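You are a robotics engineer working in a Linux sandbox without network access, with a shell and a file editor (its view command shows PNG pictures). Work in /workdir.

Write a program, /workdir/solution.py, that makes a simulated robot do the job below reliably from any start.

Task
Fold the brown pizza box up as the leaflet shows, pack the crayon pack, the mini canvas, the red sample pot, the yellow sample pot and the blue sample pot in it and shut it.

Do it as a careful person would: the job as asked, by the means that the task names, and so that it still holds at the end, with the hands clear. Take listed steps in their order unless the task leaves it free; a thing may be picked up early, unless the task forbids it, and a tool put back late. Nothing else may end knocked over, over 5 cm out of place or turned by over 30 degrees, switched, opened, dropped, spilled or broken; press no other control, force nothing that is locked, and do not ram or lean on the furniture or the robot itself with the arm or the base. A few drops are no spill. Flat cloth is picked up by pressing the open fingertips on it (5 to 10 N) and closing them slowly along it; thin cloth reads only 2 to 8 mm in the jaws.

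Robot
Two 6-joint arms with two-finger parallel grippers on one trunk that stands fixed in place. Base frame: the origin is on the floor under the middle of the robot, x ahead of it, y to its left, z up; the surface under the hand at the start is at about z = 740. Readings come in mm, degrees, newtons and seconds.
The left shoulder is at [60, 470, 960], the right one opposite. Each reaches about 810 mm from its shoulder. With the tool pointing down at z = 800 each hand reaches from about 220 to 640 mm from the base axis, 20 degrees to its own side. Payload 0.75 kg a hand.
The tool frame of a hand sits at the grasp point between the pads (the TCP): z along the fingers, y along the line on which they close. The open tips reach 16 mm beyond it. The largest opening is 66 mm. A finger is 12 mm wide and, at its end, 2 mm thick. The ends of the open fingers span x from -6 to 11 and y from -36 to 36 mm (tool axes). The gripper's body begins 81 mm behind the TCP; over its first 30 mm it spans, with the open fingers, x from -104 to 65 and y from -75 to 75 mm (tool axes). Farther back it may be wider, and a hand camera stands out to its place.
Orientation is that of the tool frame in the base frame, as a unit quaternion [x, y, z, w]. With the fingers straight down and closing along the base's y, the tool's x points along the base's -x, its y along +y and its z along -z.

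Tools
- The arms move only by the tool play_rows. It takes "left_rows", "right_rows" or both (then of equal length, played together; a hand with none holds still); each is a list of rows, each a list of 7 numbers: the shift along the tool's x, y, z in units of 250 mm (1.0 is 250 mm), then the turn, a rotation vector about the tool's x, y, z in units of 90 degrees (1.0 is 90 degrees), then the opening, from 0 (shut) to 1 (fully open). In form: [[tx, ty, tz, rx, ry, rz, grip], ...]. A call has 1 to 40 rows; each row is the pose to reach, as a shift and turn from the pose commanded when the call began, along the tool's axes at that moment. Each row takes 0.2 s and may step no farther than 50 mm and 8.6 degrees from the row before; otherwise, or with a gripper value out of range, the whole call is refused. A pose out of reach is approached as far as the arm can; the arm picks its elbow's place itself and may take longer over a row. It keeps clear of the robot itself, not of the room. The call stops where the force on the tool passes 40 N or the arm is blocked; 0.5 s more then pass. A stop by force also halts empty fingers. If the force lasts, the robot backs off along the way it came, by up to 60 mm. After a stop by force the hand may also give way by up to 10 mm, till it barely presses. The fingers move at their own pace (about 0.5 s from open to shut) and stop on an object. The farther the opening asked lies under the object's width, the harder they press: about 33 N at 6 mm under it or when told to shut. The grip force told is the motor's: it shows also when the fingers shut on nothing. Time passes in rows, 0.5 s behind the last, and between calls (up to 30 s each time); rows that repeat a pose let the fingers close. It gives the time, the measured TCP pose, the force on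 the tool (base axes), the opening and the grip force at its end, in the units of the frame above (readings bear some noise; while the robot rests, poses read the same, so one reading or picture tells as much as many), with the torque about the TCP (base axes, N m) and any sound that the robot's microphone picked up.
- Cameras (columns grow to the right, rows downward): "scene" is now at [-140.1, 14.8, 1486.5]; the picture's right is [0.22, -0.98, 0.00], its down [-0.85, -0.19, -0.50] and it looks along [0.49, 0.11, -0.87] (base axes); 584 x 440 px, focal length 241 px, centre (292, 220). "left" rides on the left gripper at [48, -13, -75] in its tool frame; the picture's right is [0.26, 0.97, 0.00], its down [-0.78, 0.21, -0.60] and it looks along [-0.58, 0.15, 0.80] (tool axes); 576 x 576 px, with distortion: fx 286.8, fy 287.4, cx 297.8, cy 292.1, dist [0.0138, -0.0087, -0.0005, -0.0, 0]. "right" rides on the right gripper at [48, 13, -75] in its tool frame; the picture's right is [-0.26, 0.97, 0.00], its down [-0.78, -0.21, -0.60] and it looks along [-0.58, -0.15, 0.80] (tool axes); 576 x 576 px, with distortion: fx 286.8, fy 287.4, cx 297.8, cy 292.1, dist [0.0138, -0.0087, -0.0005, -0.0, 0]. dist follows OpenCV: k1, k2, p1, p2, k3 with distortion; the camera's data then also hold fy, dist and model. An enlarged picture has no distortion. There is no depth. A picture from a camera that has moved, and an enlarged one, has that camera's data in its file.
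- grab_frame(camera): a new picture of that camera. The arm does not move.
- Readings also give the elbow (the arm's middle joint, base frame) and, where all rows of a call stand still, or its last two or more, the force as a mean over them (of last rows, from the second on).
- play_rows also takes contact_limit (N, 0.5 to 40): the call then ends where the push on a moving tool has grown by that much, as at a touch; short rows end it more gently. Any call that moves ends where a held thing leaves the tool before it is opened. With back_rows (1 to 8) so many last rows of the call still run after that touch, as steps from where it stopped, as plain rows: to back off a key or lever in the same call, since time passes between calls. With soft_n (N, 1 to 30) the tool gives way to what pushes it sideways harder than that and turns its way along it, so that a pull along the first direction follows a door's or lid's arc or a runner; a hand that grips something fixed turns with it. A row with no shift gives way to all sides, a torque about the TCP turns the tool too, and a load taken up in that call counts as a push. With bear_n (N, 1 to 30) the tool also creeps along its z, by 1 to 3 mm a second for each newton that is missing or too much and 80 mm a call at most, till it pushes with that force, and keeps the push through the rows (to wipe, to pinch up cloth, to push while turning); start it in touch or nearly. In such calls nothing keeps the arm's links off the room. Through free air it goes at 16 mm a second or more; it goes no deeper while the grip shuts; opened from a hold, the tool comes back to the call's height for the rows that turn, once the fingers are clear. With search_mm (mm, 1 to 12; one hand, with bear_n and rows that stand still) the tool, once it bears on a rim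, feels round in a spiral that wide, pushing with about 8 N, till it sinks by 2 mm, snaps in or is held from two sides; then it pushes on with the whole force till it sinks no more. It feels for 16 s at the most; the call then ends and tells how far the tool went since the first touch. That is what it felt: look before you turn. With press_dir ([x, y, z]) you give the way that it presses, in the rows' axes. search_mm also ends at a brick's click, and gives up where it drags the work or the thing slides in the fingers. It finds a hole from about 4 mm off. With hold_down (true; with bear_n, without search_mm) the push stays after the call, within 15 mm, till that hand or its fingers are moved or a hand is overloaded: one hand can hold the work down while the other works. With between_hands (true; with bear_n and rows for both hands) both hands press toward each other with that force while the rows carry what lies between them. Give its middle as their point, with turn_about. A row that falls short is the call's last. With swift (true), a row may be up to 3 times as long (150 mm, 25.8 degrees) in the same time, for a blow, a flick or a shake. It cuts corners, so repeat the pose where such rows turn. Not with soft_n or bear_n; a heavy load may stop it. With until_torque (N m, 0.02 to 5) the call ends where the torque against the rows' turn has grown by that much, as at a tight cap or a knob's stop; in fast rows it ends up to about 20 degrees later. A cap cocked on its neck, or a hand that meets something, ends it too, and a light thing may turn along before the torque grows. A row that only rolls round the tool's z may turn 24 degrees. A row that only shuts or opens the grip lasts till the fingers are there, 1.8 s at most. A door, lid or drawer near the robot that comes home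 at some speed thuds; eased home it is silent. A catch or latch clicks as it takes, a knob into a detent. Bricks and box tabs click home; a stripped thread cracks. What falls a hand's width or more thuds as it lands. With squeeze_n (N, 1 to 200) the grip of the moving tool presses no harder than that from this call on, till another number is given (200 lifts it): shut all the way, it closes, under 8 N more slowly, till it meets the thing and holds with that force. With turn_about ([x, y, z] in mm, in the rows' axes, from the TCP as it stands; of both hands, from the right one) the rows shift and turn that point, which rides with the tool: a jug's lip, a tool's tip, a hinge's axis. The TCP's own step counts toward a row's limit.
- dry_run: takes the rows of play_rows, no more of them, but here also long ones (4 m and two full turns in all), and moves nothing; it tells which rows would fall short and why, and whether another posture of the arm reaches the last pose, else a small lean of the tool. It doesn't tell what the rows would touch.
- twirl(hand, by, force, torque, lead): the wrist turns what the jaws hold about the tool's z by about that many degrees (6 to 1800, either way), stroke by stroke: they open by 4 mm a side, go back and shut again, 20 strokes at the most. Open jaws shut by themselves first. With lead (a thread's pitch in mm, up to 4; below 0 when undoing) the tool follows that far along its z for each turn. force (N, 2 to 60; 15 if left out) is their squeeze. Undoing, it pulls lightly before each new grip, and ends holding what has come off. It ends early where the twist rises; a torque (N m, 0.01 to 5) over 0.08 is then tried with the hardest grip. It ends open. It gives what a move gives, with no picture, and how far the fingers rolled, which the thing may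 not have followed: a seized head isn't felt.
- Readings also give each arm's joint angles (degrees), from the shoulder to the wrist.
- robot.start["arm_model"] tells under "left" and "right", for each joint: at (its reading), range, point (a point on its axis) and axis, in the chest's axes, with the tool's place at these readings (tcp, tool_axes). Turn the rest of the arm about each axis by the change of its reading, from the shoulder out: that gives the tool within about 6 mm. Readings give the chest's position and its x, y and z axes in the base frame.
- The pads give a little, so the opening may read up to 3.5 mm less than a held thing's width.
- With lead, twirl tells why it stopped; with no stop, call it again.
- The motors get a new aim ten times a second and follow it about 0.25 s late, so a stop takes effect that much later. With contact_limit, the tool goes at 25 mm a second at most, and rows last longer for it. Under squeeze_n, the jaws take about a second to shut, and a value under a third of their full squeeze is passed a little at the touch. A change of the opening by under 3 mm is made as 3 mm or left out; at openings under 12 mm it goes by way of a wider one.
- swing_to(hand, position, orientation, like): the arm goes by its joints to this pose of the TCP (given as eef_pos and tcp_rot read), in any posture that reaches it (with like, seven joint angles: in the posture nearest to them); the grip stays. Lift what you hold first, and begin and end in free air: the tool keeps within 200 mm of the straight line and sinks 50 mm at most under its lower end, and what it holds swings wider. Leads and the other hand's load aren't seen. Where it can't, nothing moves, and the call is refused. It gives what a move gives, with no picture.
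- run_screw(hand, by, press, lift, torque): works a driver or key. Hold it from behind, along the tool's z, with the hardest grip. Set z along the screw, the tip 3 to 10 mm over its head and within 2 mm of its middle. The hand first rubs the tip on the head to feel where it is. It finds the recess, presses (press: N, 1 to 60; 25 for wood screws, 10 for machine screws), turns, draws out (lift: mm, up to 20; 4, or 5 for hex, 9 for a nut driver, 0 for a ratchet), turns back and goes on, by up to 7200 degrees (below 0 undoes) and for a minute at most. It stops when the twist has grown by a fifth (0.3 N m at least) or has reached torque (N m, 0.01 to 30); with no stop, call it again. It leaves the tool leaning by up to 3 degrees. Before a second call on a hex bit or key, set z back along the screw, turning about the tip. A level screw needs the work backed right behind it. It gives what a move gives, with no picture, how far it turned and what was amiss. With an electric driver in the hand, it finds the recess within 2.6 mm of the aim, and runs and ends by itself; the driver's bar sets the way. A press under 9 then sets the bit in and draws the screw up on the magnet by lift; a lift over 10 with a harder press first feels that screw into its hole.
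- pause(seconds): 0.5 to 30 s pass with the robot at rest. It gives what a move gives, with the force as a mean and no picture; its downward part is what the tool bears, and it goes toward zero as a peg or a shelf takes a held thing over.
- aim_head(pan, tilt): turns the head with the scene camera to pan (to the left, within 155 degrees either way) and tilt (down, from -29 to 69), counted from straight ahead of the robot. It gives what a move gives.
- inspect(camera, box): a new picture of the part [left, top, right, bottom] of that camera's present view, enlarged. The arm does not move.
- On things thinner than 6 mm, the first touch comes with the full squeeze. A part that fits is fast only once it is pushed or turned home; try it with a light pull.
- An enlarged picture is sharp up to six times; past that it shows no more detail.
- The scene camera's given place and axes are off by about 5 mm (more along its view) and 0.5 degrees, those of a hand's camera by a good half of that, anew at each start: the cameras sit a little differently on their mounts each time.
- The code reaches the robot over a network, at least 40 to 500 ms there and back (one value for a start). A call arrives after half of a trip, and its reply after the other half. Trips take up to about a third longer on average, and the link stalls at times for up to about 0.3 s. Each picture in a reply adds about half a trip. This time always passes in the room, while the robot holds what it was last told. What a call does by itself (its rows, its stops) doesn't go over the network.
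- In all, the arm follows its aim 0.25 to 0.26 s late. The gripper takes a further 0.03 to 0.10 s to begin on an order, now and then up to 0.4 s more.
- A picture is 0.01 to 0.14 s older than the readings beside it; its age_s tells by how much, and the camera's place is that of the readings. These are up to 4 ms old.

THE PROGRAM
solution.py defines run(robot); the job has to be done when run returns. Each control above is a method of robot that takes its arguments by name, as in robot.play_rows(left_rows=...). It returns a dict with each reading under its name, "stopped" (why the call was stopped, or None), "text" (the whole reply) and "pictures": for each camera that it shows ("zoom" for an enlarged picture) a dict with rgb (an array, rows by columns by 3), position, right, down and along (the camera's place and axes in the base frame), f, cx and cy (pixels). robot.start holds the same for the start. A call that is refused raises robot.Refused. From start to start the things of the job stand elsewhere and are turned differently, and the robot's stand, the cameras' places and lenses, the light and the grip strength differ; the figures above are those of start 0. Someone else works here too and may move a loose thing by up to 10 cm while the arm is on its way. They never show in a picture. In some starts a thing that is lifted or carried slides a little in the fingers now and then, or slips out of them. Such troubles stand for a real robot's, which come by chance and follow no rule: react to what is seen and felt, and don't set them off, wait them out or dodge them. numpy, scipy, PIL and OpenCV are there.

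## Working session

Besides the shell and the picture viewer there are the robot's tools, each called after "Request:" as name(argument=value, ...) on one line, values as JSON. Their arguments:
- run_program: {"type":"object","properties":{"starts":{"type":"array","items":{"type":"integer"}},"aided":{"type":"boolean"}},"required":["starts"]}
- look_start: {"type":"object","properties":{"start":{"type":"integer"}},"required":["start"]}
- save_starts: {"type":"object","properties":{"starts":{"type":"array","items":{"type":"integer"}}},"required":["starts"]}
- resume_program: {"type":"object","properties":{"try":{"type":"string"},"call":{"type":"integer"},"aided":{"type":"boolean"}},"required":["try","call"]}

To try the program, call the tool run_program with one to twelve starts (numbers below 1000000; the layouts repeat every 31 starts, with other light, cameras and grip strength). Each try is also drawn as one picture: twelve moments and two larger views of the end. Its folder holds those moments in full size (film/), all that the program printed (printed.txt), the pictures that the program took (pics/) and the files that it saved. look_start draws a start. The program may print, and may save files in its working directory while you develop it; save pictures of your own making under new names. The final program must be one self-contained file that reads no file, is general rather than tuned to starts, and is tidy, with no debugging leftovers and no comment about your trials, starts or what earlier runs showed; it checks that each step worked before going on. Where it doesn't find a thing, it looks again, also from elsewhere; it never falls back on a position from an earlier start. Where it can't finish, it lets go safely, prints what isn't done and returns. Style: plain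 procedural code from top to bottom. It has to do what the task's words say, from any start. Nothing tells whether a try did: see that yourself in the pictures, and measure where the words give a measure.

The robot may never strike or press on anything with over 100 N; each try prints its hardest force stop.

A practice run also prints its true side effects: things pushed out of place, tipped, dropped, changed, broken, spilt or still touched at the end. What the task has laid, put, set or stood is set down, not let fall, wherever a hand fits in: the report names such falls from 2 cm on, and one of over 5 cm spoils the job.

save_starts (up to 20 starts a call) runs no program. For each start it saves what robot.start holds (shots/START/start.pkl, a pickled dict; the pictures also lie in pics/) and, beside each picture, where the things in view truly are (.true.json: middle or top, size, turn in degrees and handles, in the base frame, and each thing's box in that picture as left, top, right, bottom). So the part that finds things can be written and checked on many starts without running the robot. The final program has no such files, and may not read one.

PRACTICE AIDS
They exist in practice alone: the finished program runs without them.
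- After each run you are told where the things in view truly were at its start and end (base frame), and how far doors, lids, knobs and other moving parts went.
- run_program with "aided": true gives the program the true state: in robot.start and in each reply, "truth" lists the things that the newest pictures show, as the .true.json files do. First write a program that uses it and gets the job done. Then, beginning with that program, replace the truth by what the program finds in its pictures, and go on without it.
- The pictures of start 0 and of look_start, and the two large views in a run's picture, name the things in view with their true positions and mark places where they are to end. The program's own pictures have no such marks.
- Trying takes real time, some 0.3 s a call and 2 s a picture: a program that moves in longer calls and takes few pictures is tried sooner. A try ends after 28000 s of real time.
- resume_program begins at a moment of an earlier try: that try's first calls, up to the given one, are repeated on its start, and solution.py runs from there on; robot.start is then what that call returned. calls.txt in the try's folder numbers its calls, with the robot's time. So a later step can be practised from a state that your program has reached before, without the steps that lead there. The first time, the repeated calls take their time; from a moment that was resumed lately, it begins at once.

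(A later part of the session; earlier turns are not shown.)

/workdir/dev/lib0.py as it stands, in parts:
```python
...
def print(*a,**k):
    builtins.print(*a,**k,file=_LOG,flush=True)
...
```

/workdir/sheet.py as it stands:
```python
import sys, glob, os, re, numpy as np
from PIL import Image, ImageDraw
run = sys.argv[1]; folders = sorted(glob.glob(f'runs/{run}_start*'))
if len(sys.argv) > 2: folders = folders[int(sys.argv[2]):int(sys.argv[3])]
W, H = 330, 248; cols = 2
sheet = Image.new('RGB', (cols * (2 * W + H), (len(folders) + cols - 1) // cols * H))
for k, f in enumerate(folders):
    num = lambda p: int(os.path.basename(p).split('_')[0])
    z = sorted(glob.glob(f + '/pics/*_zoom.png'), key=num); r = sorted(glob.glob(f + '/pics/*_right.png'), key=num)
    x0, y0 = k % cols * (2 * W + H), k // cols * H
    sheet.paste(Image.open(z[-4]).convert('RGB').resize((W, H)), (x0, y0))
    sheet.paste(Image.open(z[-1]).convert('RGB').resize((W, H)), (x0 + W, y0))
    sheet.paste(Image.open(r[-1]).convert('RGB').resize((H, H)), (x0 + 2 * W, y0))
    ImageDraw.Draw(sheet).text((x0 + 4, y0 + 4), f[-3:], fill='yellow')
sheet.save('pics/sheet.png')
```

Request:
run_program(starts=[263,264,265,266,267,268,269,270,271,272])

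```text
start 263: the program ran to its end; ended at 1330 s after 617 calls; force stops 0; side effects: none; picture: runs/143_start263/film.png
truly, at the start (base frame, mm): brown pizza box middle [365.0, 155.0, 741.0], turned 22.0 degrees; crayon pack middle [576.0, -143.0, 748.0], turned 129.0 degrees; brown pizza box inside top [364.0, 157.0, 742.0], turned 22.0 degrees; mini canvas middle [443.0, -193.0, 748.0], turned 126.0 degrees; red sample pot middle [389.0, -282.0, 749.0], turned -45.0 degrees; yellow sample pot middle [623.0, -243.0, 749.0], turned 155.0 degrees; blue sample pot middle [326.0, -141.0, 749.0], turned -154.0 degrees; brown pizza box left side middle [256.0, 111.0, 741.0], turned to 0.0 degrees (shut 90.0, open 0.0); brown pizza box front wall middle [410.0, 44.0, 741.0], turned to -0.0 degrees (shut 90.0, open 0.0); brown pizza box left front ear middle [302.0, -1.0, 741.0], turned to -0.0 degrees (shut 90.0, open 0.0); brown pizza box wall top middle [421.0, 17.0, 741.0], turned to -0.0 degrees (shut 90.0, open 0.0); brown pizza box inner wall middle [432.0, -9.0, 741.0], turned to -0.0 degrees (shut 90.0, open 0.0); brown pizza box right side middle [473.0, 200.0, 741.0], turned to -0.0 degrees (shut 90.0, open 0.0); brown pizza box back wall middle [319.0, 267.0, 741.0], turned to -0.0 degrees (shut 90.0, open 0.0); brown pizza box right front ear middle [519.0, 87.0, 741.0], turned to -0.0 degrees (shut 90.0, open 0.0); brown pizza box left back ear middle [212.0, 223.0, 741.0], turned to 0.0 degrees (shut 90.0, open 0.0)
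truly, at the end (base frame, mm): brown pizza box middle [381.0, -52.0, 741.0], turned -1.0 degrees; brown pizza box wall top middle [380.0, -145.0, 793.0], turned to 90.1 degrees (shut 90.0, open 0.0); brown pizza box left front ear middle [318.0, -144.0, 767.0], turned to 89.6 degrees (shut 90.0, open 0.0); brown pizza box front wall middle [380.0, -147.0, 767.0], turned to 89.5 degrees (shut 90.0, open 0.0); brown pizza box inner wall middle [380.0, -142.0, 767.0], turned to 89.1 degrees (shut 90.0, open 0.0); brown pizza box lid flap middle [380.0, -139.0, 765.0], turned to 87.4 degrees (shut 90.0, open 0.0)
truly, parts that move: brown pizza box left side turns from 90 (shut) to 0 (open) degrees: 0 at the start, 0 to 150 on the way, 89.4 at the end; brown pizza box front wall turns from 90 (shut) to 0 (open) degrees: -0 at the start, -0 to 90.8 on the way, 89.5 at the end; brown pizza box left front ear turns from 90 (shut) to 0 (open) degrees: -0 at the start, -27.7 to 154.7 on the way, 89.6 at the end; brown pizza box wall top turns from 90 (shut) to 0 (open) degrees: -0 at the start, -0 to 102.1 on the way, 90.1 at the end; brown pizza box inner wall turns from 90 (shut) to 0 (open) degrees: -0 at the start, -0 to 106.2 on the way, 89.1 at the end; brown pizza box right side turns from 90 (shut) to 0 (open) degrees: -0 at the start, -0 to 149.7 on the way, 89.2 at the end; brown pizza box back wall turns from 90 (shut) to 0 (open) degrees: -0 at the start, -0.2 to 90.5 on the way, 89.2 at the end; brown pizza box right front ear turns from 90 (shut) to 0 (open) degrees: -0 at the start, -27.7 to 156.4 on the way, 89.6 at the end
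The box is folded, packed and shut.

start 264: the program ran to its end; ended at 1427 s after 577 calls; force stops 0; side effects: none; picture: runs/143_start264/film.png
truly, at the start (base frame, mm): brown pizza box middle [284.0, 23.0, 741.0], turned -3.0 degrees; crayon pack middle [385.0, -260.0, 748.0], turned 129.0 degrees; brown pizza box inside top [284.0, 24.0, 742.0], turned -3.0 degrees; mini canvas middle [271.0, -312.0, 748.0], turned 114.0 degrees; red sample pot middle [657.0, -239.0, 749.0], turned 88.0 degrees; yellow sample pot middle [476.0, -219.0, 749.0], turned -150.0 degrees; blue sample pot middle [556.0, -282.0, 749.0], turned 95.0 degrees; brown pizza box right side middle [401.0, 17.0, 741.0], turned to 0.0 degrees (shut 90.0, open 0.0); brown pizza box right front ear middle [395.0, -104.0, 741.0], turned to -0.0 degrees (shut 90.0, open 0.0); brown pizza box front wall middle [278.0, -98.0, 741.0], turned to -0.0 degrees (shut 90.0, open 0.0); brown pizza box right back ear middle [406.0, 137.0, 741.0], turned to 0.0 degrees (shut 90.0, open 0.0); brown pizza box wall top middle [277.0, -126.0, 741.0], turned to -0.0 degrees (shut 90.0, open 0.0); brown pizza box back wall middle [290.0, 143.0, 741.0], turned to -0.0 degrees (shut 90.0, open 0.0); box leaflet middle [597.0, 68.0, 873.0], turned -87.0 degrees; brown pizza box inner wall middle [275.0, -154.0, 741.0], turned to -0.0 degrees (shut 90.0, open 0.0); brown pizza box right lid wing middle [404.0, 259.0, 741.0], turned to 0.0 degrees (shut 90.0, open 0.0)
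truly, at the end (base frame, mm): brown pizza box middle [370.0, -52.0, 741.0], turned -2.0 degrees; brown pizza box wall top middle [367.0, -145.0, 793.0], turned to 90.2 degrees (shut 90.0, open 0.0); brown pizza box left front ear middle [305.0, -143.0, 767.0], turned to 89.6 degrees (shut 90.0, open 0.0); brown pizza box front wall middle [367.0, -147.0, 767.0], turned to 89.5 degrees (shut 90.0, open 0.0); brown pizza box inner wall middle [367.0, -142.0, 767.0], turned to 89.0 degrees (shut 90.0, open 0.0); brown pizza box lid flap middle [367.0, -139.0, 765.0], turned to 86.7 degrees (shut 90.0, open 0.0)
truly, parts that move: brown pizza box right side turns from 90 (shut) to 0 (open) degrees: 0 at the start, 0 to 149.3 on the way, 89.4 at the end; brown pizza box right front ear turns from 90 (shut) to 0 (open) degrees: -0 at the start, -27.7 to 154.9 on the way, 89.6 at the end; brown pizza box front wall turns from 90 (shut) to 0 (open) degrees: -0 at the start, -0 to 90.6 on the way, 89.5 at the end; brown pizza box right back ear turns from 90 (shut) to 0 (open) degrees: 0 at the start, -27.7 to 155.5 on the way, 89.5 at the end; brown pizza box wall top turns from 90 (shut) to 0 (open) degrees: -0 at the start, -0 to 102.1 on the way, 90.2 at the end; brown pizza box back wall turns from 90 (shut) to 0 (open) degrees: -0 at the start, -0.3 to 90.5 on the way, 88.6 at the end; brown pizza box inner wall turns from 90 (shut) to 0 (open) degrees: -0 at the start, -0 to 107.8 on the way, 89 at the end; brown pizza box right lid wing turns from 90 (shut) to 0 (open) degrees: 0 at the start, 0 to 164.5 on the way, 95.6 at the end
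The box is folded, packed and shut.

start 265: the program ran to its end; ended at 1197 s after 556 calls; force stops 0; side effects: kit canvas was dropped, not set down; mini canvas was let fall 9 cm into its place; picture: runs/143_start265/film.png
truly, at the start (base frame, mm): brown pizza box middle [401.0, 60.0, 741.0], turned 17.0 degrees; crayon pack middle [524.0, -239.0, 748.0], turned 91.0 degrees; brown pizza box inside top [401.0, 61.0, 742.0], turned 17.0 degrees; mini canvas middle [290.0, -157.0, 748.0], turned -53.0 degrees; red sample pot middle [421.0, -241.0, 749.0], turned 120.0 degrees; yellow sample pot middle [324.0, -281.0, 749.0], turned 170.0 degrees; blue sample pot middle [623.0, -156.0, 749.0], turned 57.0 degrees; brown pizza box left side middle [289.0, 26.0, 741.0], turned to 0.0 degrees (shut 90.0, open 0.0); brown pizza box front wall middle [436.0, -56.0, 741.0], turned to -0.0 degrees (shut 90.0, open 0.0); brown pizza box left front ear middle [325.0, -90.0, 741.0], turned to -0.0 degrees (shut 90.0, open 0.0); brown pizza box back wall middle [366.0, 175.0, 741.0], turned to -0.0 degrees (shut 90.0, open 0.0); brown pizza box left back ear middle [255.0, 141.0, 741.0], turned to 0.0 degrees (shut 90.0, open 0.0); brown pizza box wall top middle [444.0, -83.0, 741.0], turned to -0.0 degrees (shut 90.0, open 0.0); brown pizza box right side middle [513.0, 94.0, 741.0], turned to 0.0 degrees (shut 90.0, open 0.0); brown pizza box inner wall middle [453.0, -110.0, 741.0], turned to -0.0 degrees (shut 90.0, open 0.0); brown pizza box right front ear middle [548.0, -23.0, 741.0], turned to -0.0 degrees (shut 90.0, open 0.0)
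truly, at the end (base frame, mm): brown pizza box middle [399.0, -49.0, 741.0], turned 1.0 degrees; brown pizza box wall top middle [401.0, -142.0, 793.0], turned to 89.7 degrees (shut 90.0, open 0.0); brown pizza box left front ear middle [339.0, -143.0, 767.0], turned to 89.6 degrees (shut 90.0, open 0.0); brown pizza box front wall middle [401.0, -144.0, 767.0], turned to 89.5 degrees (shut 90.0, open 0.0); brown pizza box inner wall middle [401.0, -139.0, 767.0], turned to 89.5 degrees (shut 90.0, open 0.0); brown pizza box lid flap middle [401.0, -136.0, 765.0], turned to 86.1 degrees (shut 90.0, open 0.0)
truly, parts that move: brown pizza box left side turns from 90 (shut) to 0 (open) degrees: 0 at the start, 0 to 150.4 on the way, 89.2 at the end; brown pizza box front wall turns from 90 (shut) to 0 (open) degrees: -0 at the start, -0 to 90.7 on the way, 89.5 at the end; brown pizza box left front ear turns from 90 (shut) to 0 (open) degrees: -0 at the start, -28.7 to 156.1 on the way, 89.6 at the end; brown pizza box back wall turns from 90 (shut) to 0 (open) degrees: -0 at the start, -0.2 to 90.5 on the way, 88.1 at the end; brown pizza box left back ear turns from 90 (shut) to 0 (open) degrees: 0 at the start, -28.6 to 154.2 on the way, 89.5 at the end; brown pizza box wall top turns from 90 (shut) to 0 (open) degrees: -0 at the start, -0 to 102.3 on the way, 89.7 at the end; brown pizza box right side turns from 90 (shut) to 0 (open) degrees: 0 at the start, 0 to 150.2 on the way, 89.2 at the end; brown pizza box inner wall turns from 90 (shut) to 0 (open) degrees: -0 at the start, -0 to 107.9 on the way, 89.5 at the end
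The box is folded, packed and shut.

start 266: the program ran to its end; ended at 1367 s after 554 calls; force stops 0; side effects: none; picture: runs/143_start266/film.png
truly, at the start (base frame, mm): brown pizza box middle [380.0, 133.0, 741.0], turned 14.0 degrees; crayon pack middle [483.0, -195.0, 748.0], turned 176.0 degrees; brown pizza box inside top [379.0, 134.0, 742.0], turned 14.0 degrees; mini canvas middle [302.0, -130.0, 748.0], turned -23.0 degrees; red sample pot middle [480.0, -105.0, 749.0], turned -128.0 degrees; yellow sample pot middle [666.0, -214.0, 749.0], turned 153.0 degrees; blue sample pot middle [578.0, -216.0, 749.0], turned 159.0 degrees; brown pizza box left side middle [266.0, 105.0, 741.0], turned to 0.0 degrees (shut 90.0, open 0.0); brown pizza box front wall middle [408.0, 16.0, 741.0], turned to -0.0 degrees (shut 90.0, open 0.0); brown pizza box left front ear middle [295.0, -13.0, 741.0], turned to -0.0 degrees (shut 90.0, open 0.0); brown pizza box wall top middle [415.0, -12.0, 741.0], turned to -0.0 degrees (shut 90.0, open 0.0); brown pizza box back wall middle [351.0, 250.0, 741.0], turned to -0.0 degrees (shut 90.0, open 0.0); brown pizza box left back ear middle [238.0, 222.0, 741.0], turned to 0.0 degrees (shut 90.0, open 0.0); brown pizza box inner wall middle [422.0, -39.0, 741.0], turned to -0.0 degrees (shut 90.0, open 0.0); brown pizza box right side middle [493.0, 161.0, 741.0], turned to 0.0 degrees (shut 90.0, open 0.0); brown pizza box right front ear middle [522.0, 43.0, 741.0], turned to -0.0 degrees (shut 90.0, open 0.0)
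truly, at the end (base frame, mm): brown pizza box wall top middle [352.0, -137.0, 793.0], turned to 90.5 degrees (shut 90.0, open 0.0); brown pizza box front wall middle [352.0, -140.0, 767.0], turned to 89.5 degrees (shut 90.0, open 0.0); brown pizza box inner wall middle [352.0, -135.0, 767.0], turned to 88.7 degrees (shut 90.0, open 0.0); brown pizza box lid flap middle [353.0, -132.0, 765.0], turned to 87.4 degrees (shut 90.0, open 0.0)
truly, parts that move: brown pizza box left side turns from 90 (shut) to 0 (open) degrees: 0 at the start, 0 to 153 on the way, 89.8 at the end; brown pizza box front wall turns from 90 (shut) to 0 (open) degrees: -0 at the start, -0 to 90.7 on the way, 89.5 at the end; brown pizza box left front ear turns from 90 (shut) to 0 (open) degrees: -0 at the start, -40.4 to 154.5 on the way, 89.6 at the end; brown pizza box wall top turns from 90 (shut) to 0 (open) degrees: -0 at the start, -0 to 102.2 on the way, 90.5 at the end; brown pizza box back wall turns from 90 (shut) to 0 (open) degrees: -0 at the start, -0.2 to 90.5 on the way, 89.3 at the end; brown pizza box left back ear turns from 90 (shut) to 0 (open) degrees: 0 at the start, -40.3 to 157.2 on the way, 90 at the end; brown pizza box inner wall turns from 90 (shut) to 0 (open) degrees: -0 at the start, -0 to 105.9 on the way, 88.7 at the end; brown pizza box right side turns from 90 (shut) to 0 (open) degrees: 0 at the start, 0 to 148.9 on the way, 89.3 at the end
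The box is folded, packed and shut.

start 267: the program ran to its end; ended at 1206 s after 567 calls; force stops 0; side effects: none; picture: runs/143_start267/film.png
truly, at the start (base frame, mm): brown pizza box middle [321.0, 91.0, 741.0], turned -13.0 degrees; crayon pack middle [429.0, -205.0, 748.0], turned 36.0 degrees; brown pizza box inside top [321.0, 92.0, 742.0], turned -13.0 degrees; mini canvas middle [284.0, -198.0, 748.0], turned -8.0 degrees; red sample pot middle [507.0, -67.0, 749.0], turned -71.0 degrees; yellow sample pot middle [570.0, -182.0, 749.0], turned -76.0 degrees; blue sample pot middle [658.0, -230.0, 749.0], turned -147.0 degrees; brown pizza box right side middle [435.0, 64.0, 741.0], turned to 0.0 degrees (shut 90.0, open 0.0); brown pizza box front wall middle [293.0, -27.0, 741.0], turned to -0.0 degrees (shut 90.0, open 0.0); brown pizza box back wall middle [348.0, 208.0, 741.0], turned to -0.0 degrees (shut 90.0, open 0.0); brown pizza box right front ear middle [407.0, -54.0, 741.0], turned to -0.0 degrees (shut 90.0, open 0.0); brown pizza box wall top middle [287.0, -54.0, 741.0], turned to -0.0 degrees (shut 90.0, open 0.0); brown pizza box left side middle [207.0, 118.0, 741.0], turned to -0.0 degrees (shut 90.0, open 0.0); brown pizza box right back ear middle [462.0, 181.0, 741.0], turned to 0.0 degrees (shut 90.0, open 0.0); brown pizza box inner wall middle [280.0, -82.0, 741.0], turned to -0.0 degrees (shut 90.0, open 0.0); brown pizza box left back ear middle [234.0, 234.0, 741.0], turned to 0.0 degrees (shut 90.0, open 0.0)
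truly, at the end (base frame, mm): brown pizza box wall top middle [365.0, -149.0, 793.0], turned to 90.5 degrees (shut 90.0, open 0.0); brown pizza box front wall middle [364.0, -151.0, 767.0], turned to 89.5 degrees (shut 90.0, open 0.0); brown pizza box inner wall middle [365.0, -146.0, 767.0], turned to 88.7 degrees (shut 90.0, open 0.0); brown pizza box lid flap middle [365.0, -143.0, 765.0], turned to 87.4 degrees (shut 90.0, open 0.0)
truly, parts that move: brown pizza box right side turns from 90 (shut) to 0 (open) degrees: 0 at the start, 0 to 151.2 on the way, 89.5 at the end; brown pizza box front wall turns from 90 (shut) to 0 (open) degrees: -0 at the start, -0 to 91 on the way, 89.5 at the end; brown pizza box back wall turns from 90 (shut) to 0 (open) degrees: -0 at the start, -0.2 to 90.5 on the way, 89.2 at the end; brown pizza box right front ear turns from 90 (shut) to 0 (open) degrees: -0 at the start, -31.4 to 154.8 on the way, 89.6 at the end; brown pizza box wall top turns from 90 (shut) to 0 (open) degrees: -0 at the start, -0 to 102.2 on the way, 90.5 at the end; brown pizza box left side turns from 90 (shut) to 0 (open) degrees: -0 at the start, -0 to 150.2 on the way, 89.4 at the end; brown pizza box right back ear turns from 90 (shut) to 0 (open) degrees: 0 at the start, -31.3 to 155.3 on the way, 89.9 at the end; brown pizza box inner wall turns from 90 (shut) to 0 (open) degrees: -0 at the start, -0 to 107.6 on the way, 88.7 at the end
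The box is folded, packed and shut.

start 268: the program ran to its end; ended at 1187 s after 529 calls; force stops 0; side effects: none; picture: runs/143_start268/film.png
truly, at the start (base frame, mm): brown pizza box middle [379.0, 99.0, 741.0], turned 3.0 degrees; crayon pack middle [495.0, -158.0, 748.0], turned -48.0 degrees; brown pizza box inside top [379.0, 100.0, 742.0], turned 3.0 degrees; mini canvas middle [267.0, -225.0, 748.0], turned 13.0 degrees; red sample pot middle [440.0, -249.0, 749.0], turned -122.0 degrees; yellow sample pot middle [625.0, -149.0, 749.0], turned 153.0 degrees; blue sample pot middle [363.0, -271.0, 749.0], turned -87.0 degrees; brown pizza box left side middle [262.0, 93.0, 741.0], turned to 0.0 degrees (shut 90.0, open 0.0); brown pizza box front wall middle [385.0, -21.0, 741.0], turned to -0.0 degrees (shut 90.0, open 0.0); brown pizza box left front ear middle [269.0, -28.0, 741.0], turned to -0.0 degrees (shut 90.0, open 0.0); brown pizza box wall top middle [387.0, -50.0, 741.0], turned to -0.0 degrees (shut 90.0, open 0.0); brown pizza box inner wall middle [388.0, -78.0, 741.0], turned to -0.0 degrees (shut 90.0, open 0.0); brown pizza box right side middle [496.0, 105.0, 741.0], turned to 0.0 degrees (shut 90.0, open 0.0); brown pizza box back wall middle [373.0, 220.0, 741.0], turned to -0.0 degrees (shut 90.0, open 0.0); brown pizza box left back ear middle [256.0, 213.0, 741.0], turned to 0.0 degrees (shut 90.0, open 0.0); brown pizza box right front ear middle [502.0, -16.0, 741.0], turned to -0.0 degrees (shut 90.0, open 0.0)
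truly, at the end (base frame, mm): brown pizza box middle [386.0, -55.0, 741.0], turned -4.0 degrees; brown pizza box wall top middle [379.0, -147.0, 793.0], turned to 90.1 degrees (shut 90.0, open 0.0); brown pizza box left front ear middle [318.0, -142.0, 767.0], turned to 89.6 degrees (shut 90.0, open 0.0); brown pizza box front wall middle [379.0, -149.0, 767.0], turned to 89.5 degrees (shut 90.0, open 0.0); brown pizza box inner wall middle [380.0, -144.0, 767.0], turned to 89.1 degrees (shut 90.0, open 0.0); brown pizza box lid flap middle [380.0, -141.0, 765.0], turned to 87.1 degrees (shut 90.0, open 0.0)
truly, parts that move: brown pizza box left side turns from 90 (shut) to 0 (open) degrees: 0 at the start, 0 to 151.6 on the way, 89.7 at the end; brown pizza box front wall turns from 90 (shut) to 0 (open) degrees: -0 at the start, -0 to 90.9 on the way, 89.5 at the end; brown pizza box left front ear turns from 90 (shut) to 0 (open) degrees: -0 at the start, -34.1 to 155.4 on the way, 89.6 at the end; brown pizza box wall top turns from 90 (shut) to 0 (open) degrees: -0 at the start, -0 to 102.5 on the way, 90.1 at the end; brown pizza box inner wall turns from 90 (shut) to 0 (open) degrees: -0 at the start, -0 to 106.5 on the way, 89.1 at the end; brown pizza box right side turns from 90 (shut) to 0 (open) degrees: 0 at the start, 0 to 150 on the way, 89.4 at the end; brown pizza box back wall turns from 90 (shut) to 0 (open) degrees: -0 at the start, -0.2 to 90.5 on the way, 88.9 at the end; brown pizza box left back ear turns from 90 (shut) to 0 (open) degrees: 0 at the start, -34.1 to 155.1 on the way, 89.9 at the end
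The box is folded, packed and shut.

start 269: the program ran to its end; ended at 1456 s after 558 calls; force stops 0; side effects: none; picture: runs/143_start269/film.png
truly, at the start (base frame, mm): brown pizza box middle [325.0, 166.0, 741.0], turned 11.0 degrees; crayon pack middle [363.0, -188.0, 748.0], turned -96.0 degrees; brown pizza box inside top [325.0, 167.0, 742.0], turned 11.0 degrees; mini canvas middle [321.0, -265.0, 748.0], turned 81.0 degrees; red sample pot middle [607.0, -229.0, 749.0], turned 149.0 degrees; yellow sample pot middle [429.0, -93.0, 749.0], turned 33.0 degrees; blue sample pot middle [542.0, -282.0, 749.0], turned -101.0 degrees; brown pizza box front wall middle [349.0, 48.0, 741.0], turned to -0.0 degrees (shut 90.0, open 0.0); brown pizza box wall top middle [355.0, 20.0, 741.0], turned to -0.0 degrees (shut 90.0, open 0.0); brown pizza box inner wall middle [360.0, -7.0, 741.0], turned to -0.0 degrees (shut 90.0, open 0.0); brown pizza box right front ear middle [464.0, 70.0, 741.0], turned to -0.0 degrees (shut 90.0, open 0.0); brown pizza box left front ear middle [235.0, 24.0, 741.0], turned to -0.0 degrees (shut 90.0, open 0.0); brown pizza box right side middle [440.0, 189.0, 741.0], turned to -0.0 degrees (shut 90.0, open 0.0); brown pizza box left side middle [211.0, 143.0, 741.0], turned to 0.0 degrees (shut 90.0, open 0.0); brown pizza box back wall middle [302.0, 285.0, 741.0], turned to -0.0 degrees (shut 90.0, open 0.0); brown pizza box right back ear middle [416.0, 307.0, 741.0], turned to 0.0 degrees (shut 90.0, open 0.0)
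truly, at the end (base frame, mm): brown pizza box wall top middle [360.0, -145.0, 793.0], turned to 89.7 degrees (shut 90.0, open 0.0); brown pizza box front wall middle [360.0, -147.0, 767.0], turned to 89.5 degrees (shut 90.0, open 0.0); brown pizza box inner wall middle [361.0, -142.0, 767.0], turned to 89.5 degrees (shut 90.0, open 0.0); brown pizza box lid flap middle [361.0, -138.0, 765.0], turned to 85.8 degrees (shut 90.0, open 0.0)
truly, parts that move: brown pizza box front wall turns from 90 (shut) to 0 (open) degrees: -0 at the start, -0 to 90.5 on the way, 89.5 at the end; brown pizza box wall top turns from 90 (shut) to 0 (open) degrees: -0 at the start, -0 to 102.4 on the way, 89.7 at the end; brown pizza box inner wall turns from 90 (shut) to 0 (open) degrees: -0 at the start, -0 to 106.9 on the way, 89.5 at the end; brown pizza box right front ear turns from 90 (shut) to 0 (open) degrees: -0 at the start, -27.7 to 155.3 on the way, 89.6 at the end; brown pizza box left front ear turns from 90 (shut) to 0 (open) degrees: -0 at the start, -27.7 to 154.1 on the way, 89.6 at the end; brown pizza box right side turns from 90 (shut) to 0 (open) degrees: -0 at the start, -0 to 149.7 on the way, 89.5 at the end; brown pizza box left side turns from 90 (shut) to 0 (open) degrees: 0 at the start, 0 to 149.9 on the way, 89.7 at the end; brown pizza box back wall turns from 90 (shut) to 0 (open) degrees: -0 at the start, -0.2 to 90.5 on the way, 87.8 at the end
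The box is folded, packed and shut.

start 270: the program ran to its end; ended at 1533 s after 603 calls; force stops 0; side effects: none; picture: runs/143_start270/film.png
truly, at the start (base frame, mm): brown pizza box middle [452.0, 217.0, 741.0], turned 6.0 degrees; crayon pack middle [419.0, -118.0, 748.0], turned -104.0 degrees; brown pizza box inside top [451.0, 218.0, 742.0], turned 6.0 degrees; mini canvas middle [299.0, -10.0, 748.0], turned 132.0 degrees; red sample pot middle [677.0, -128.0, 749.0], turned 146.0 degrees; yellow sample pot middle [452.0, -37.0, 749.0], turned -119.0 degrees; blue sample pot middle [580.0, -63.0, 749.0], turned 107.0 degrees; brown pizza box back wall middle [439.0, 337.0, 741.0], turned to -0.0 degrees (shut 90.0, open 0.0); brown pizza box left side middle [335.0, 205.0, 741.0], turned to 0.0 degrees (shut 90.0, open 0.0); brown pizza box left back ear middle [323.0, 324.0, 741.0], turned to 0.0 degrees (shut 90.0, open 0.0); brown pizza box right side middle [568.0, 229.0, 741.0], turned to 0.0 degrees (shut 90.0, open 0.0); brown pizza box right back ear middle [555.0, 348.0, 741.0], turned to 0.0 degrees (shut 90.0, open 0.0); brown pizza box front wall middle [464.0, 97.0, 741.0], turned to -0.0 degrees (shut 90.0, open 0.0); brown pizza box left front ear middle [348.0, 84.0, 741.0], turned to -0.0 degrees (shut 90.0, open 0.0); brown pizza box lid middle [427.0, 453.0, 741.0], turned to 0.0 degrees (shut 90.0, open 0.0); brown pizza box wall top middle [467.0, 69.0, 741.0], turned to -0.0 degrees (shut 90.0, open 0.0)
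truly, at the end (base frame, mm): brown pizza box middle [363.0, -44.0, 741.0], turned -8.0 degrees; crayon pack middle [331.0, -75.0, 750.0], turned -98.0 degrees; brown pizza box inside top [363.0, -43.0, 742.0], turned -8.0 degrees; mini canvas middle [334.0, -2.0, 750.0], turned -99.0 degrees; red sample pot middle [404.0, -91.0, 751.0], turned 115.0 degrees; yellow sample pot middle [417.0, -42.0, 751.0], turned 150.0 degrees; blue sample pot middle [398.0, 2.0, 751.0], turned 61.0 degrees; brown pizza box wall top middle [350.0, -136.0, 793.0], turned to 90.8 degrees (shut 90.0, open 0.0); brown pizza box front wall middle [349.0, -138.0, 767.0], turned to 89.5 degrees (shut 90.0, open 0.0); brown pizza box left front ear middle [288.0, -127.0, 767.0], turned to 89.6 degrees (shut 90.0, open 0.0); brown pizza box inner wall middle [350.0, -133.0, 767.0], turned to 88.5 degrees (shut 90.0, open 0.0); brown pizza box lid flap middle [351.0, -129.0, 765.0], turned to 85.8 degrees (shut 90.0, open 0.0)
truly, parts that move: brown pizza box back wall turns from 90 (shut) to 0 (open) degrees: -0 at the start, -0.2 to 90.5 on the way, 87.8 at the end; brown pizza box left side turns from 90 (shut) to 0 (open) degrees: 0 at the start, 0 to 152.3 on the way, 89.8 at the end; brown pizza box left back ear turns from 90 (shut) to 0 (open) degrees: 0 at the start, -37.4 to 154.8 on the way, 89.5 at the end; brown pizza box right side turns from 90 (shut) to 0 (open) degrees: 0 at the start, 0 to 150.4 on the way, 89.5 at the end; brown pizza box right back ear turns from 90 (shut) to 0 (open) degrees: 0 at the start, -27.7 to 155.7 on the way, 89.5 at the end; brown pizza box front wall turns from 90 (shut) to 0 (open) degrees: -0 at the start, -0 to 90.5 on the way, 89.5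 at the end; brown pizza box left front ear turns from 90 (shut) to 0 (open) degrees: -0 at the start, -37.5 to 155.2 on the way, 89.6 at the end; brown pizza box lid turns from 90 (shut) to 0 (open) degrees: 0 at the start, -1.7 to 94.1 on the way, 94.1 at the end
The box is folded, packed and shut.

start 271: the program ran to its end; ended at 1325 s after 575 calls; force stops 0; side effects: none; picture: runs/143_start271/film.png
truly, at the start (base frame, mm): brown pizza box middle [364.0, 104.0, 741.0], turned 12.0 degrees; crayon pack middle [409.0, -161.0, 748.0], turned -143.0 degrees; brown pizza box inside top [363.0, 105.0, 742.0], turned 12.0 degrees; mini canvas middle [256.0, -200.0, 748.0], turned -39.0 degrees; red sample pot middle [263.0, -102.0, 749.0], turned -107.0 degrees; yellow sample pot middle [370.0, -251.0, 749.0], turned -82.0 degrees; blue sample pot middle [559.0, -223.0, 749.0], turned 169.0 degrees; brown pizza box front wall middle [389.0, -14.0, 741.0], turned to -0.0 degrees (shut 90.0, open 0.0); brown pizza box wall top middle [395.0, -42.0, 741.0], turned to -0.0 degrees (shut 90.0, open 0.0); brown pizza box left front ear middle [275.0, -39.0, 741.0], turned to -0.0 degrees (shut 90.0, open 0.0); brown pizza box left side middle [249.0, 79.0, 741.0], turned to 0.0 degrees (shut 90.0, open 0.0); brown pizza box inner wall middle [401.0, -69.0, 741.0], turned to -0.0 degrees (shut 90.0, open 0.0); brown pizza box right front ear middle [503.0, 9.0, 741.0], turned to -0.0 degrees (shut 90.0, open 0.0); brown pizza box right side middle [478.0, 128.0, 741.0], turned to 0.0 degrees (shut 90.0, open 0.0); brown pizza box back wall middle [338.0, 222.0, 741.0], turned to -0.0 degrees (shut 90.0, open 0.0); brown pizza box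 left back ear middle [224.0, 197.0, 741.0], turned to 0.0 degrees (shut 90.0, open 0.0)
truly, at the end (base frame, mm): brown pizza box middle [385.0, -53.0, 741.0], turned -5.0 degrees; brown pizza box wall top middle [377.0, -146.0, 793.0], turned to 90.3 degrees (shut 90.0, open 0.0); brown pizza box left front ear middle [315.0, -140.0, 767.0], turned to 89.6 degrees (shut 90.0, open 0.0); brown pizza box front wall middle [377.0, -148.0, 767.0], turned to 89.5 degrees (shut 90.0, open 0.0); brown pizza box inner wall middle [377.0, -143.0, 767.0], turned to 88.9 degrees (shut 90.0, open 0.0); brown pizza box lid flap middle [378.0, -140.0, 765.0], turned to 87.0 degrees (shut 90.0, open 0.0)
truly, parts that move: brown pizza box front wall turns from 90 (shut) to 0 (open) degrees: -0 at the start, -0 to 90.9 on the way, 89.5 at the end; brown pizza box wall top turns from 90 (shut) to 0 (open) degrees: -0 at the start, -0 to 102.2 on the way, 90.3 at the end; brown pizza box left front ear turns from 90 (shut) to 0 (open) degrees: -0 at the start, -29.5 to 155.1 on the way, 89.6 at the end; brown pizza box left side turns from 90 (shut) to 0 (open) degrees: 0 at the start, 0 to 150.6 on the way, 89.7 at the end; brown pizza box inner wall turns from 90 (shut) to 0 (open) degrees: -0 at the start, -0 to 107.6 on the way, 88.9 at the end; brown pizza box right front ear turns from 90 (shut) to 0 (open) degrees: -0 at the start, -27.7 to 155.2 on the way, 89.6 at the end; brown pizza box right side turns from 90 (shut) to 0 (open) degrees: 0 at the start, 0 to 149.6 on the way, 89.4 at the end; brown pizza box back wall turns from 90 (shut) to 0 (open) degrees: -0 at the start, -0.2 to 90.5 on the way, 88.9 at the end
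The box is folded, packed and shut.

start 272: the program ran to its end; ended at 1209 s after 570 calls; force stops 0; side effects: none; picture: runs/143_start272/film.png
truly, at the start (base frame, mm): brown pizza box middle [284.0, 141.0, 741.0], turned 2.0 degrees; crayon pack middle [439.0, -125.0, 748.0], turned -84.0 degrees; brown pizza box inside top [284.0, 142.0, 742.0], turned 2.0 degrees; mini canvas middle [318.0, -190.0, 748.0], turned -83.0 degrees; red sample pot middle [614.0, -146.0, 749.0], turned -70.0 degrees; yellow sample pot middle [547.0, -120.0, 749.0], turned 97.0 degrees; blue sample pot middle [464.0, -227.0, 749.0], turned -73.0 degrees; brown pizza box front wall middle [288.0, 20.0, 741.0], turned to -0.0 degrees (shut 90.0, open 0.0); brown pizza box right front ear middle [404.0, 24.0, 741.0], turned to -0.0 degrees (shut 90.0, open 0.0); brown pizza box right side middle [401.0, 145.0, 741.0], turned to 0.0 degrees (shut 90.0, open 0.0); brown pizza box wall top middle [289.0, -8.0, 741.0], turned to -0.0 degrees (shut 90.0, open 0.0); brown pizza box inner wall middle [289.0, -36.0, 741.0], turned to -0.0 degrees (shut 90.0, open 0.0); brown pizza box left side middle [167.0, 137.0, 741.0], turned to 0.0 degrees (shut 90.0, open 0.0); brown pizza box back wall middle [280.0, 262.0, 741.0], turned to -0.0 degrees (shut 90.0, open 0.0); brown pizza box right back ear middle [397.0, 265.0, 741.0], turned to 0.0 degrees (shut 90.0, open 0.0); box leaflet middle [617.0, 172.0, 873.0], turned -93.0 degrees
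truly, at the end (base frame, mm): brown pizza box middle [361.0, -49.0, 741.0], turned -4.0 degrees; brown pizza box wall top middle [355.0, -141.0, 793.0], turned to 90.3 degrees (shut 90.0, open 0.0); brown pizza box left front ear middle [293.0, -137.0, 767.0], turned to 89.6 degrees (shut 90.0, open 0.0); brown pizza box front wall middle [354.0, -144.0, 767.0], turned to 89.5 degrees (shut 90.0, open 0.0); brown pizza box inner wall middle [355.0, -138.0, 767.0], turned to 88.9 degrees (shut 90.0, open 0.0); brown pizza box lid flap middle [355.0, -135.0, 765.0], turned to 86.8 degrees (shut 90.0, open 0.0)
truly, parts that move: brown pizza box front wall turns from 90 (shut) to 0 (open) degrees: -0 at the start, -0 to 91.2 on the way, 89.5 at the end; brown pizza box right front ear turns from 90 (shut) to 0 (open) degrees: -0 at the start, -25.1 to 155.7 on the way, 89.6 at the end; brown pizza box right side turns from 90 (shut) to 0 (open) degrees: 0 at the start, 0 to 148.5 on the way, 89.4 at the end; brown pizza box wall top turns from 90 (shut) to 0 (open) degrees: -0 at the start, -0 to 102.1 on the way, 90.3 at the end; brown pizza box inner wall turns from 90 (shut) to 0 (open) degrees: -0 at the start, -0 to 107.3 on the way, 88.9 at the end; brown pizza box left side turns from 90 (shut) to 0 (open) degrees: 0 at the start, 0 to 150.2 on the way, 89.6 at the end; brown pizza box back wall turns from 90 (shut) to 0 (open) degrees: -0 at the start, -0.2 to 90.5 on the way, 88.7 at the end; brown pizza box right back ear turns from 90 (shut) to 0 (open) degrees: 0 at the start, -25 to 154.8 on the way, 89.5 at the end
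The box is folded, packed and shut.
```

```bash
cd /workdir; python3 sheet.py 143; python3 - <<'E'
import json,glob,numpy as np,cv2
fs=sorted(glob.glob('runs/143_start265/pics/*.png'),key=lambda f:int(f.split('/')[-1].split('_')[0]))
sel=[f for f in fs if 430<int(f.split('/')[-1].split('_')[0])<545]
print([f.split('/')[-1] for f in sel])
tiles=[]
for f in sel[:36]:
    t=cv2.resize(cv2.imread(f),(300,260)); cv2.putText(t,f.split('/')[-1],(2,12),0,0.45,(0,0,255)); tiles.append(t)
while len(tiles)%6: tiles.append(np.zeros((260,300,3),np.uint8))
cv2.imwrite('pics/t.png',np.vstack([np.hstack(tiles[i:i+6]) for i in range(0,len(tiles),6)]))
E
sed -n 445,500p runs/143_start265/calls.txt | cut -c1-150
```

```text
['432_zoom.png', '433_left.png', '442_zoom.png', '443_left.png', '444_zoom.png', '449_zoom.png', '453_zoom.png', '463_zoom.png', '473_zoom.png', '474_zoom.png', '475_zoom.png', '476_zoom.png', '479_right.png', '490_right.png', '491_zoom.png', '492_zoom.png', '493_zoom.png', '496_right.png', '506_zoom.png', '507_zoom.png', '508_zoom.png', '509_zoom.png', '510_zoom.png', '512_right.png', '523_right.png', '524_zoom.png', '525_zoom.png', '526_zoom.png', '529_right.png', '541_right.png', '542_zoom.png', '543_zoom.png', '544_zoom.png']
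445 977.3 s play_rows
446 979.3 s play_rows
447 981.5 s play_rows
448 983.1 s play_rows
449 987.3 s play_rows
450 988.1 s swing_to
451 988.9 s swing_to
452 991.5 s play_rows
453 991.6 s inspect
454 992.0 s inspect
455 994.4 s inspect
456 994.8 s inspect
457 995.2 s inspect
458 997.9 s play_rows
459 998.0 s grab_frame
460 1000.6 s play_rows
461 1002.6 s play_rows
462 1004.9 s play_rows
463 1007.3 s play_rows
464 1009.3 s play_rows
465 1011.4 s play_rows
466 1013.2 s play_rows
467 1014.6 s play_rows
468 1015.8 s play_rows
469 1017.4 s play_rows
470 1017.5 s grab_frame
471 1018.2 s inspect
472 1018.6 s inspect
473 1019.0 s inspect
474 1021.9 s play_rows
475 1026.4 s play_rows
476 1026.5 s grab_frame
477 1028.5 s play_rows
478 1030.5 s play_rows
479 1032.7 s play_rows
480 1034.3 s play_rows
481 1039.1 s play_rows
482 1041.1 s play_rows
483 1042.9 s play_rows
484 1044.3 s play_rows
485 1045.5 s play_rows
486 1047.2 s play_rows
487 1047.3 s grab_frame
488 1047.5 s inspect
489 1047.9 s inspect
490 1048.3 s inspect
491 1051.2 s play_rows
492 1054.6 s play_rows
493 1054.7 s grab_frame
494 1057.0 s play_rows
495 1059.0 s play_rows
496 1060.2 s play_rows
497 1062.4 s play_rows
498 1064.0 s play_rows
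499 1069.0 s play_rows
500 1071.1 s play_rows
```

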